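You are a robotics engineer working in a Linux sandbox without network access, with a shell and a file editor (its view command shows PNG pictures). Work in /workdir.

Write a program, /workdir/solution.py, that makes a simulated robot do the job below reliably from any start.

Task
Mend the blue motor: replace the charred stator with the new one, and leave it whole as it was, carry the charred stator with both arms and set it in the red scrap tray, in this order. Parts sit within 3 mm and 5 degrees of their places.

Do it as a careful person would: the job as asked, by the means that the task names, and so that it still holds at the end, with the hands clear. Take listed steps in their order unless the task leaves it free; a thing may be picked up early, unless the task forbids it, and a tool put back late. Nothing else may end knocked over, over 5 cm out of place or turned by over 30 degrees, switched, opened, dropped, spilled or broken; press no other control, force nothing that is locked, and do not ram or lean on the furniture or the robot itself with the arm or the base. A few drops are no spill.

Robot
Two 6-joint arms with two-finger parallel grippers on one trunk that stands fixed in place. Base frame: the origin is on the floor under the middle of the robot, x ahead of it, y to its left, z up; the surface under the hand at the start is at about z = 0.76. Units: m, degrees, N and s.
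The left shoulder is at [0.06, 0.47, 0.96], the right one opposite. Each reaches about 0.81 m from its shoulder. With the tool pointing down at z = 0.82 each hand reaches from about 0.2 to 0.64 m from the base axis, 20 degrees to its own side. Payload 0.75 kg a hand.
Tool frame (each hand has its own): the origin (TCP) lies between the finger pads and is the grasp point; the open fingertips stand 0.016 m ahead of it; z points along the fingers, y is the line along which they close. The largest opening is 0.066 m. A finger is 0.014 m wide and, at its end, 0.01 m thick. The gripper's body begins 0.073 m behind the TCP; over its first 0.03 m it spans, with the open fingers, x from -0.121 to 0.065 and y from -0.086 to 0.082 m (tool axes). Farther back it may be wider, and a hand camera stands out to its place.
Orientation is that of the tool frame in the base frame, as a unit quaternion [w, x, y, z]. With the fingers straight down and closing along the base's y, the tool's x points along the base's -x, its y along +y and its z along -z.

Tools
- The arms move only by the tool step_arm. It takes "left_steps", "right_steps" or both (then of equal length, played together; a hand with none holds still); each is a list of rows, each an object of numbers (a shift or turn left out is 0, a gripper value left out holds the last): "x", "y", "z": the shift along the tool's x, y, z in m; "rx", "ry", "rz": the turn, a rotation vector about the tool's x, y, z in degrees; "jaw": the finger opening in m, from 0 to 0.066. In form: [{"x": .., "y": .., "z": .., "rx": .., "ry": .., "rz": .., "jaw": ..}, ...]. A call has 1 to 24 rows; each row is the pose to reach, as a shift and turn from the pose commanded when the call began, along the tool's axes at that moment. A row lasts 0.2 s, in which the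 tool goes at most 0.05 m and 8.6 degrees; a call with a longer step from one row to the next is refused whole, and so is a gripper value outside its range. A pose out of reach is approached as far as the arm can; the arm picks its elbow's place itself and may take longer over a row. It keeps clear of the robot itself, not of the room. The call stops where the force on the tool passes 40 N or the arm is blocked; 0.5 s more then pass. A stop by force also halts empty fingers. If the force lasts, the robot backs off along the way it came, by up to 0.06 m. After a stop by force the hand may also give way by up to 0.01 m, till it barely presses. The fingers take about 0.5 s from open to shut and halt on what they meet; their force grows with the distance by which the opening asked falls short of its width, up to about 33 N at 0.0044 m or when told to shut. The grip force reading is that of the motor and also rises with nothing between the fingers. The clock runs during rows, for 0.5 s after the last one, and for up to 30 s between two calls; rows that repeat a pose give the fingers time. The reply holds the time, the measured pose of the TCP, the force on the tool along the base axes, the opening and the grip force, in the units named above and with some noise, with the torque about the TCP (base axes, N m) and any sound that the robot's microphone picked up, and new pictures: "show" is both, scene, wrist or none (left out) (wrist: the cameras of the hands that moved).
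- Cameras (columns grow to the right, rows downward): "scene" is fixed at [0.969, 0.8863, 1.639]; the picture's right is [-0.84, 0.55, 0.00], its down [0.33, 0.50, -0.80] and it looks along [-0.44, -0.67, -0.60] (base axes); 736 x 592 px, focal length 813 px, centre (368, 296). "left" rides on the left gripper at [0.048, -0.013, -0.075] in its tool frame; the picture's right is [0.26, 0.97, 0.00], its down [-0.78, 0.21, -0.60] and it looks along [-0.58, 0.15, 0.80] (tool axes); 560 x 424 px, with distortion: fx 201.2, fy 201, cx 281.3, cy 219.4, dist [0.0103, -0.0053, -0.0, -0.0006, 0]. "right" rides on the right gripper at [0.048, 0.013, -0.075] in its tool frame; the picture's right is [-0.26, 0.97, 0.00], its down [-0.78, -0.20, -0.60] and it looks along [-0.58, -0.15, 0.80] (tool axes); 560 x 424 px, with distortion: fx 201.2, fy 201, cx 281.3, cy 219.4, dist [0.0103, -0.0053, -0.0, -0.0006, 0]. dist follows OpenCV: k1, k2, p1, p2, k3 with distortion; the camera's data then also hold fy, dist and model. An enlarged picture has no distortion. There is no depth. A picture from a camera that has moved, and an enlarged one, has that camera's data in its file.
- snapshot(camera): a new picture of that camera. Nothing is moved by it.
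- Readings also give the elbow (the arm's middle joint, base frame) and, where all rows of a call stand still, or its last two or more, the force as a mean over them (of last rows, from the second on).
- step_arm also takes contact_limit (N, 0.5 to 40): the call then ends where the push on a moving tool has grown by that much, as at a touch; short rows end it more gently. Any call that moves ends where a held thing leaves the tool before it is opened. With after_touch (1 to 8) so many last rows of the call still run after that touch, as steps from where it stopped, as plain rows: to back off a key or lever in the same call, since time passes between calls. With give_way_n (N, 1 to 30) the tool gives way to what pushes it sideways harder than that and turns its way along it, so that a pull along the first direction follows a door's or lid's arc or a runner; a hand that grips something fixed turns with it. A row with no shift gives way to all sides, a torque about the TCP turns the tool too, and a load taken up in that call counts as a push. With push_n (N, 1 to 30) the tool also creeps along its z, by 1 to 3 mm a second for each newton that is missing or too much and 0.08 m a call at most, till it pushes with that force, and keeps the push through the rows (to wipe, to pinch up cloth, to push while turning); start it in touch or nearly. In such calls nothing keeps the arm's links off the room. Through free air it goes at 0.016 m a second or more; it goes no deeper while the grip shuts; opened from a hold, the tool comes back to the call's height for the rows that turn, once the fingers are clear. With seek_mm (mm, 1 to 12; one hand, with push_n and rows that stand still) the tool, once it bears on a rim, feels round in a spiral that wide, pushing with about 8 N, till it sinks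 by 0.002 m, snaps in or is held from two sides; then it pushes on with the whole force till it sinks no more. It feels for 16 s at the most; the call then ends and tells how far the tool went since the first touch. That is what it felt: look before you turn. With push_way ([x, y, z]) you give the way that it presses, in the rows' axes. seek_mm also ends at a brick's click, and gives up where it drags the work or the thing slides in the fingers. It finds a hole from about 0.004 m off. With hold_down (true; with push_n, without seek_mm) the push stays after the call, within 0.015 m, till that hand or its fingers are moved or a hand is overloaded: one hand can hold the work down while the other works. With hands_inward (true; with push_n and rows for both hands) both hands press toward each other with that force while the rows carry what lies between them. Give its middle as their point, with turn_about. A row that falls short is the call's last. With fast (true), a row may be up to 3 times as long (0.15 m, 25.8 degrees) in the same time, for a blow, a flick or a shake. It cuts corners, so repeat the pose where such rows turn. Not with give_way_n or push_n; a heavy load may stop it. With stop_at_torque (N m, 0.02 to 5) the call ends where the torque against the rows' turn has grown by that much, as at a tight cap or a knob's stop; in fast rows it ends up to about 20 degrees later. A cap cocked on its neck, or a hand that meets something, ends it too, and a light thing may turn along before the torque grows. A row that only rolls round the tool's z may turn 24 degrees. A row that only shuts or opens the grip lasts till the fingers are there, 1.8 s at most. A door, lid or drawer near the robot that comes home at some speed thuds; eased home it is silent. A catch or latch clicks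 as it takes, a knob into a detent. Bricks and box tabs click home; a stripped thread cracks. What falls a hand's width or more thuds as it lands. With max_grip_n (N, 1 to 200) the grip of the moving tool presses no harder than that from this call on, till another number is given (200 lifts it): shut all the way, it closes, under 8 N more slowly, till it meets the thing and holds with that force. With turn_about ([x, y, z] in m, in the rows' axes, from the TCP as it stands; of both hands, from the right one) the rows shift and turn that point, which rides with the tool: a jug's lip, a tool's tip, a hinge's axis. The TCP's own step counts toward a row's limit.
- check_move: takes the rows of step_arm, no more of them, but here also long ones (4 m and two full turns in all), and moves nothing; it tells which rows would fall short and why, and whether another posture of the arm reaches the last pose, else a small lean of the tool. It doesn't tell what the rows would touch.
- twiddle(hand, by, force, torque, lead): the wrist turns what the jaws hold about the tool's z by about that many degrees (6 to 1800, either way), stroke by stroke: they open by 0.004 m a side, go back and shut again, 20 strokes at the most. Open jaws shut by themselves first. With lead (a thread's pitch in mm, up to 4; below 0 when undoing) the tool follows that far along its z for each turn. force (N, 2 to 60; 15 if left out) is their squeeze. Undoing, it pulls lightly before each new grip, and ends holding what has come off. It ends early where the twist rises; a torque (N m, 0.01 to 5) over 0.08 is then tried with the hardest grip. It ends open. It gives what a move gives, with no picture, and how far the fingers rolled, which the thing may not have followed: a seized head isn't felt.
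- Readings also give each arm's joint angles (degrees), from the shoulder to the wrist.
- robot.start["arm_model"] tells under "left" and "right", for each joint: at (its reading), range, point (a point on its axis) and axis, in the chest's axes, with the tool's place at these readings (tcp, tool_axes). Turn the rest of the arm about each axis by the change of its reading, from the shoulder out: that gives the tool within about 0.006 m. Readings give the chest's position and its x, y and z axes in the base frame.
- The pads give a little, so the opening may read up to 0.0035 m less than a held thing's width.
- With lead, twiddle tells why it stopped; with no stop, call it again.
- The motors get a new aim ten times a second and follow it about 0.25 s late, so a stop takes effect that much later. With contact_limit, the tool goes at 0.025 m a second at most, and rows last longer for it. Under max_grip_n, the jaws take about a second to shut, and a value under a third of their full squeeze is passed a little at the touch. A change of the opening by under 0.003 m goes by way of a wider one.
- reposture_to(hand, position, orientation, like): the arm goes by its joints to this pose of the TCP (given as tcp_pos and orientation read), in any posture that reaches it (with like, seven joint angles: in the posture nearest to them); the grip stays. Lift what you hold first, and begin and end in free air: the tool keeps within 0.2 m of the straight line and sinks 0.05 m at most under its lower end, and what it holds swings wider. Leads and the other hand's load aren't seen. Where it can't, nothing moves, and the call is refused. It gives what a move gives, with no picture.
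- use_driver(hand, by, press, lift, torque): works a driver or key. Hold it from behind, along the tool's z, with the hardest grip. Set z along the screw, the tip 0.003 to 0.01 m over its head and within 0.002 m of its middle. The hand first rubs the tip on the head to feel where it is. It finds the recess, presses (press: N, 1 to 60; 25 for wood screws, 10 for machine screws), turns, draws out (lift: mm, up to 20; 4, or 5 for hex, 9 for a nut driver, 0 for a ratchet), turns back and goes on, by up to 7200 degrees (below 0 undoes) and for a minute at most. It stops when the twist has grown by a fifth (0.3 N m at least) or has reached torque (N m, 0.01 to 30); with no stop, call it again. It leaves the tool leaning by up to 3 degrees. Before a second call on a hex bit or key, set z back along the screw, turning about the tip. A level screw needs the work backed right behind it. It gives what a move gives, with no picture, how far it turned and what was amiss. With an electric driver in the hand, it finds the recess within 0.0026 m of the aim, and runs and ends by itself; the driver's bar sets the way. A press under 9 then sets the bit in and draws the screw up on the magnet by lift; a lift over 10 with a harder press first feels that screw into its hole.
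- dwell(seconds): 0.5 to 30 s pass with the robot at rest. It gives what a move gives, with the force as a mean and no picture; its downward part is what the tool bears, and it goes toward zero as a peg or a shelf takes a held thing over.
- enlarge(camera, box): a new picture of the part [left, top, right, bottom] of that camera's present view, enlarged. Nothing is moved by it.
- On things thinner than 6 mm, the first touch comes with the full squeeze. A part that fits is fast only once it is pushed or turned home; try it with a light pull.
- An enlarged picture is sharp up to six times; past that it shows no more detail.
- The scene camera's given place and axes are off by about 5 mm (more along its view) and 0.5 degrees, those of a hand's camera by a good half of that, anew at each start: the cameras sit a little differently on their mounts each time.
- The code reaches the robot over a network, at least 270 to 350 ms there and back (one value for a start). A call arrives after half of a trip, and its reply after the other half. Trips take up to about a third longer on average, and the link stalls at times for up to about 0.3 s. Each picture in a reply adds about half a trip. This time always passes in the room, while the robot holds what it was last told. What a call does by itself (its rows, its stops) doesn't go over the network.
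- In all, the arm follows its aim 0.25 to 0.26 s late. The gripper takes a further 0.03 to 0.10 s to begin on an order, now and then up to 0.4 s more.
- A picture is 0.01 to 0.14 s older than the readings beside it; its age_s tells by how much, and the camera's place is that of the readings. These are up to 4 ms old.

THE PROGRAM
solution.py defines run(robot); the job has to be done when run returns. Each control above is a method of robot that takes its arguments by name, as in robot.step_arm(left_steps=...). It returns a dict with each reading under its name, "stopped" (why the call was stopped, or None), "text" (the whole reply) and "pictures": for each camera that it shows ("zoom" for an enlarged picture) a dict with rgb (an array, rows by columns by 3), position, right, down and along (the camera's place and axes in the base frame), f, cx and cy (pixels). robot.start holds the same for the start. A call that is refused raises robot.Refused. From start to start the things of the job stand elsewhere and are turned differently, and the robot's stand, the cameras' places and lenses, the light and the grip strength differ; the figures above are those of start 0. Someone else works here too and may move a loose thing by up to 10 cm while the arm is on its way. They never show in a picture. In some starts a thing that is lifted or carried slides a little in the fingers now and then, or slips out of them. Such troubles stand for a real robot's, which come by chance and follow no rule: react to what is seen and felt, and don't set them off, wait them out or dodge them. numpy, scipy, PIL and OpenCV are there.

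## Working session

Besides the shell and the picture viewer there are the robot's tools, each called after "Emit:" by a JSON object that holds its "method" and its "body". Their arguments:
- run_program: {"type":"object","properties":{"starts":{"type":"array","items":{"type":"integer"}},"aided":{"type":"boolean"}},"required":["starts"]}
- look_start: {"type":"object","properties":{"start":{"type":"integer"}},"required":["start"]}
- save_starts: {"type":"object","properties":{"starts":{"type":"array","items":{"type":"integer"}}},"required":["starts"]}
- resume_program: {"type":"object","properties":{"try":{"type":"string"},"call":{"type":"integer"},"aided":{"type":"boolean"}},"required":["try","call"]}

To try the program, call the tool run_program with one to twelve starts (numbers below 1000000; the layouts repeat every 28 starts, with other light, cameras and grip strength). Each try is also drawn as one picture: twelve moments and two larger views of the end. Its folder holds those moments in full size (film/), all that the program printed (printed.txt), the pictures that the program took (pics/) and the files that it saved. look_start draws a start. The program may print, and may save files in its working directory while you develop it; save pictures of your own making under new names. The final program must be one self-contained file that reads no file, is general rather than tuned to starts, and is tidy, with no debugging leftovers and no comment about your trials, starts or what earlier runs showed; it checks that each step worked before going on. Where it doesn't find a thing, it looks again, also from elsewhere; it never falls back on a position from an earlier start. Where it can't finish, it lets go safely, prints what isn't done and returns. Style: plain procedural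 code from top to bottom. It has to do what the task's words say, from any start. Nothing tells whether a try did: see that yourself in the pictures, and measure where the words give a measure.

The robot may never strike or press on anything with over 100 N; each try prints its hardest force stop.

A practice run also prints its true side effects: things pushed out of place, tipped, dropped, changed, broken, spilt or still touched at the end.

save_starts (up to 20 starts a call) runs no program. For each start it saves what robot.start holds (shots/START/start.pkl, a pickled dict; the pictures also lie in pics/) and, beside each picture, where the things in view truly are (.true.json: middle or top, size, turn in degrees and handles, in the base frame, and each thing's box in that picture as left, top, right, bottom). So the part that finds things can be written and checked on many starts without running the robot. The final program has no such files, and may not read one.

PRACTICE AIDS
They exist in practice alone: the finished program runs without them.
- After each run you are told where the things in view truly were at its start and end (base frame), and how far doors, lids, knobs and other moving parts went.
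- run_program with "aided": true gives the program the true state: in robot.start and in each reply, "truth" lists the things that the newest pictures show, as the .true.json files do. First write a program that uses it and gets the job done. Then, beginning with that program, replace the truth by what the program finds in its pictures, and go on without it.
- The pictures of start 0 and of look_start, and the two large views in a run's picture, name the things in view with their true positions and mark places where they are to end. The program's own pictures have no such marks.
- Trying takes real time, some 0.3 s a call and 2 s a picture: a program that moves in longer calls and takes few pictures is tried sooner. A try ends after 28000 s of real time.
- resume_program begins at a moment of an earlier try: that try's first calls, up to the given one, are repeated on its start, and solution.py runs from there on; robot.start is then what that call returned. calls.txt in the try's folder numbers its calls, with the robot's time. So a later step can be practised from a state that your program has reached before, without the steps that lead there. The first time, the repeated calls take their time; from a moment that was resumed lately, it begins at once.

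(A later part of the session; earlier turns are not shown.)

View /workdir/runs/079_start661/film.png

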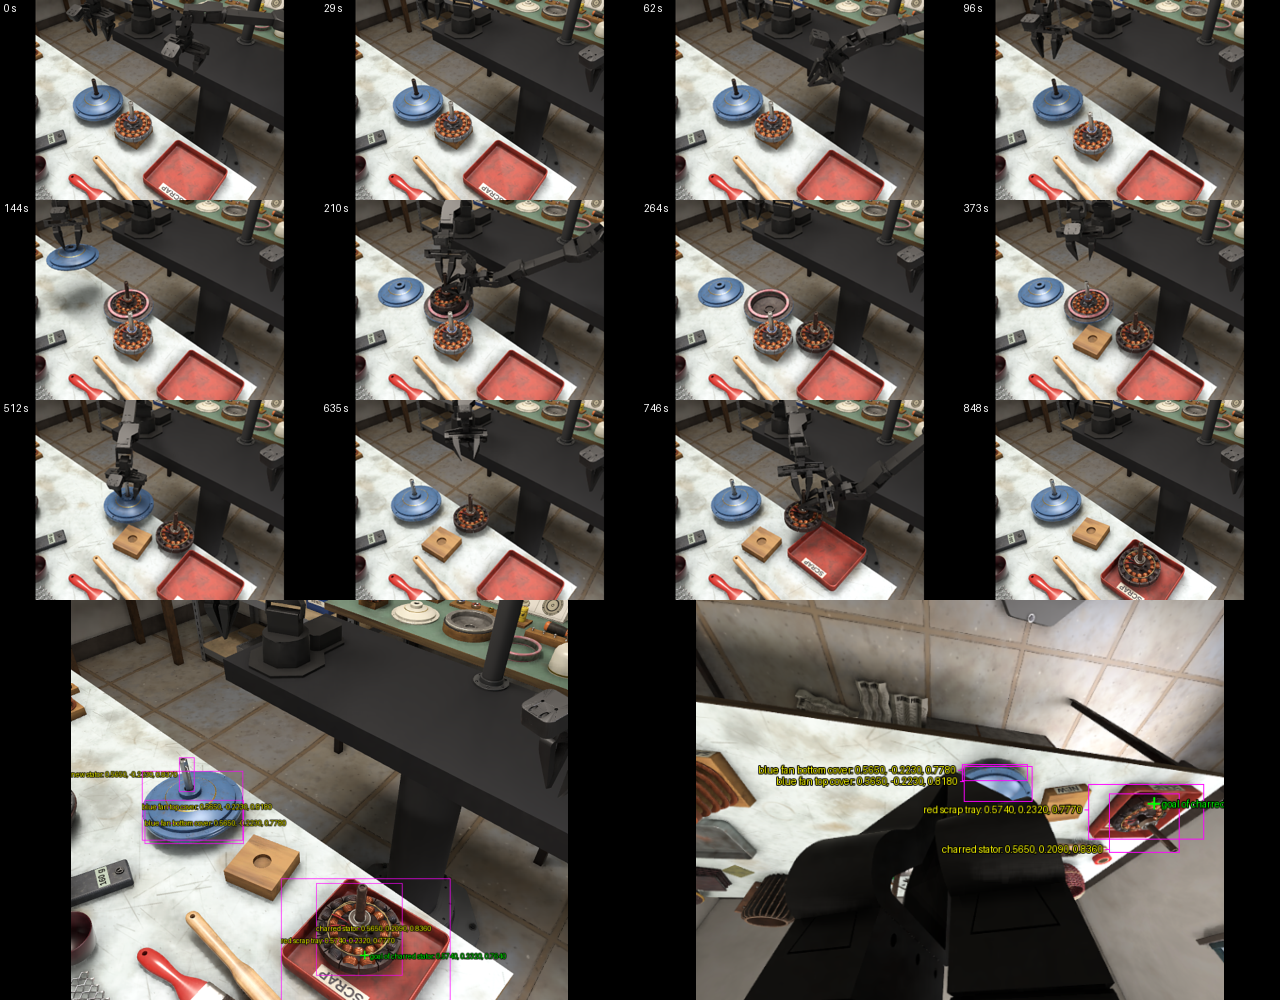

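```bash
cd /workdir; cmp solution.py runs/079_start661/solution.py && cmp solution.py runs/078_start636/solution.py && echo same; grep -nE "^import|^from" solution.py; grep -H Trouble runs/07[89]*/printed.txt | cut -c6-110
```

```text
same
2:import re
4:import cv2
5:import numpy as np
6:from scipy.ndimage import gaussian_filter1d, minimum_filter1d
7:from scipy.spatial.transform import Rotation
078_start639/printed.txt:Trouble: the charred stator doesn't come up
078_start639/printed.txt:Trouble: the right hand doesn't see the cover
078_start641/printed.txt:Trouble: the cover slipped out of the fingers
078_start644/printed.txt:Trouble: the right hand doesn't see the cover
078_start646/printed.txt:Trouble: the right hand doesn't see the cover
078_start647/printed.txt:Trouble: the right hand doesn't see the cover
079_start648/printed.txt:Trouble: the cover slipped out of the fingers
079_start653/printed.txt:Trouble: the cover slipped out of the fingers
079_start654/printed.txt:Trouble: the charred stator has been moved
079_start660/printed.txt:Trouble: the right hand doesn't see the cover
079_start661/printed.txt:Trouble: a hand met something (stopped in row 3 (left hand): the force on the to
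```

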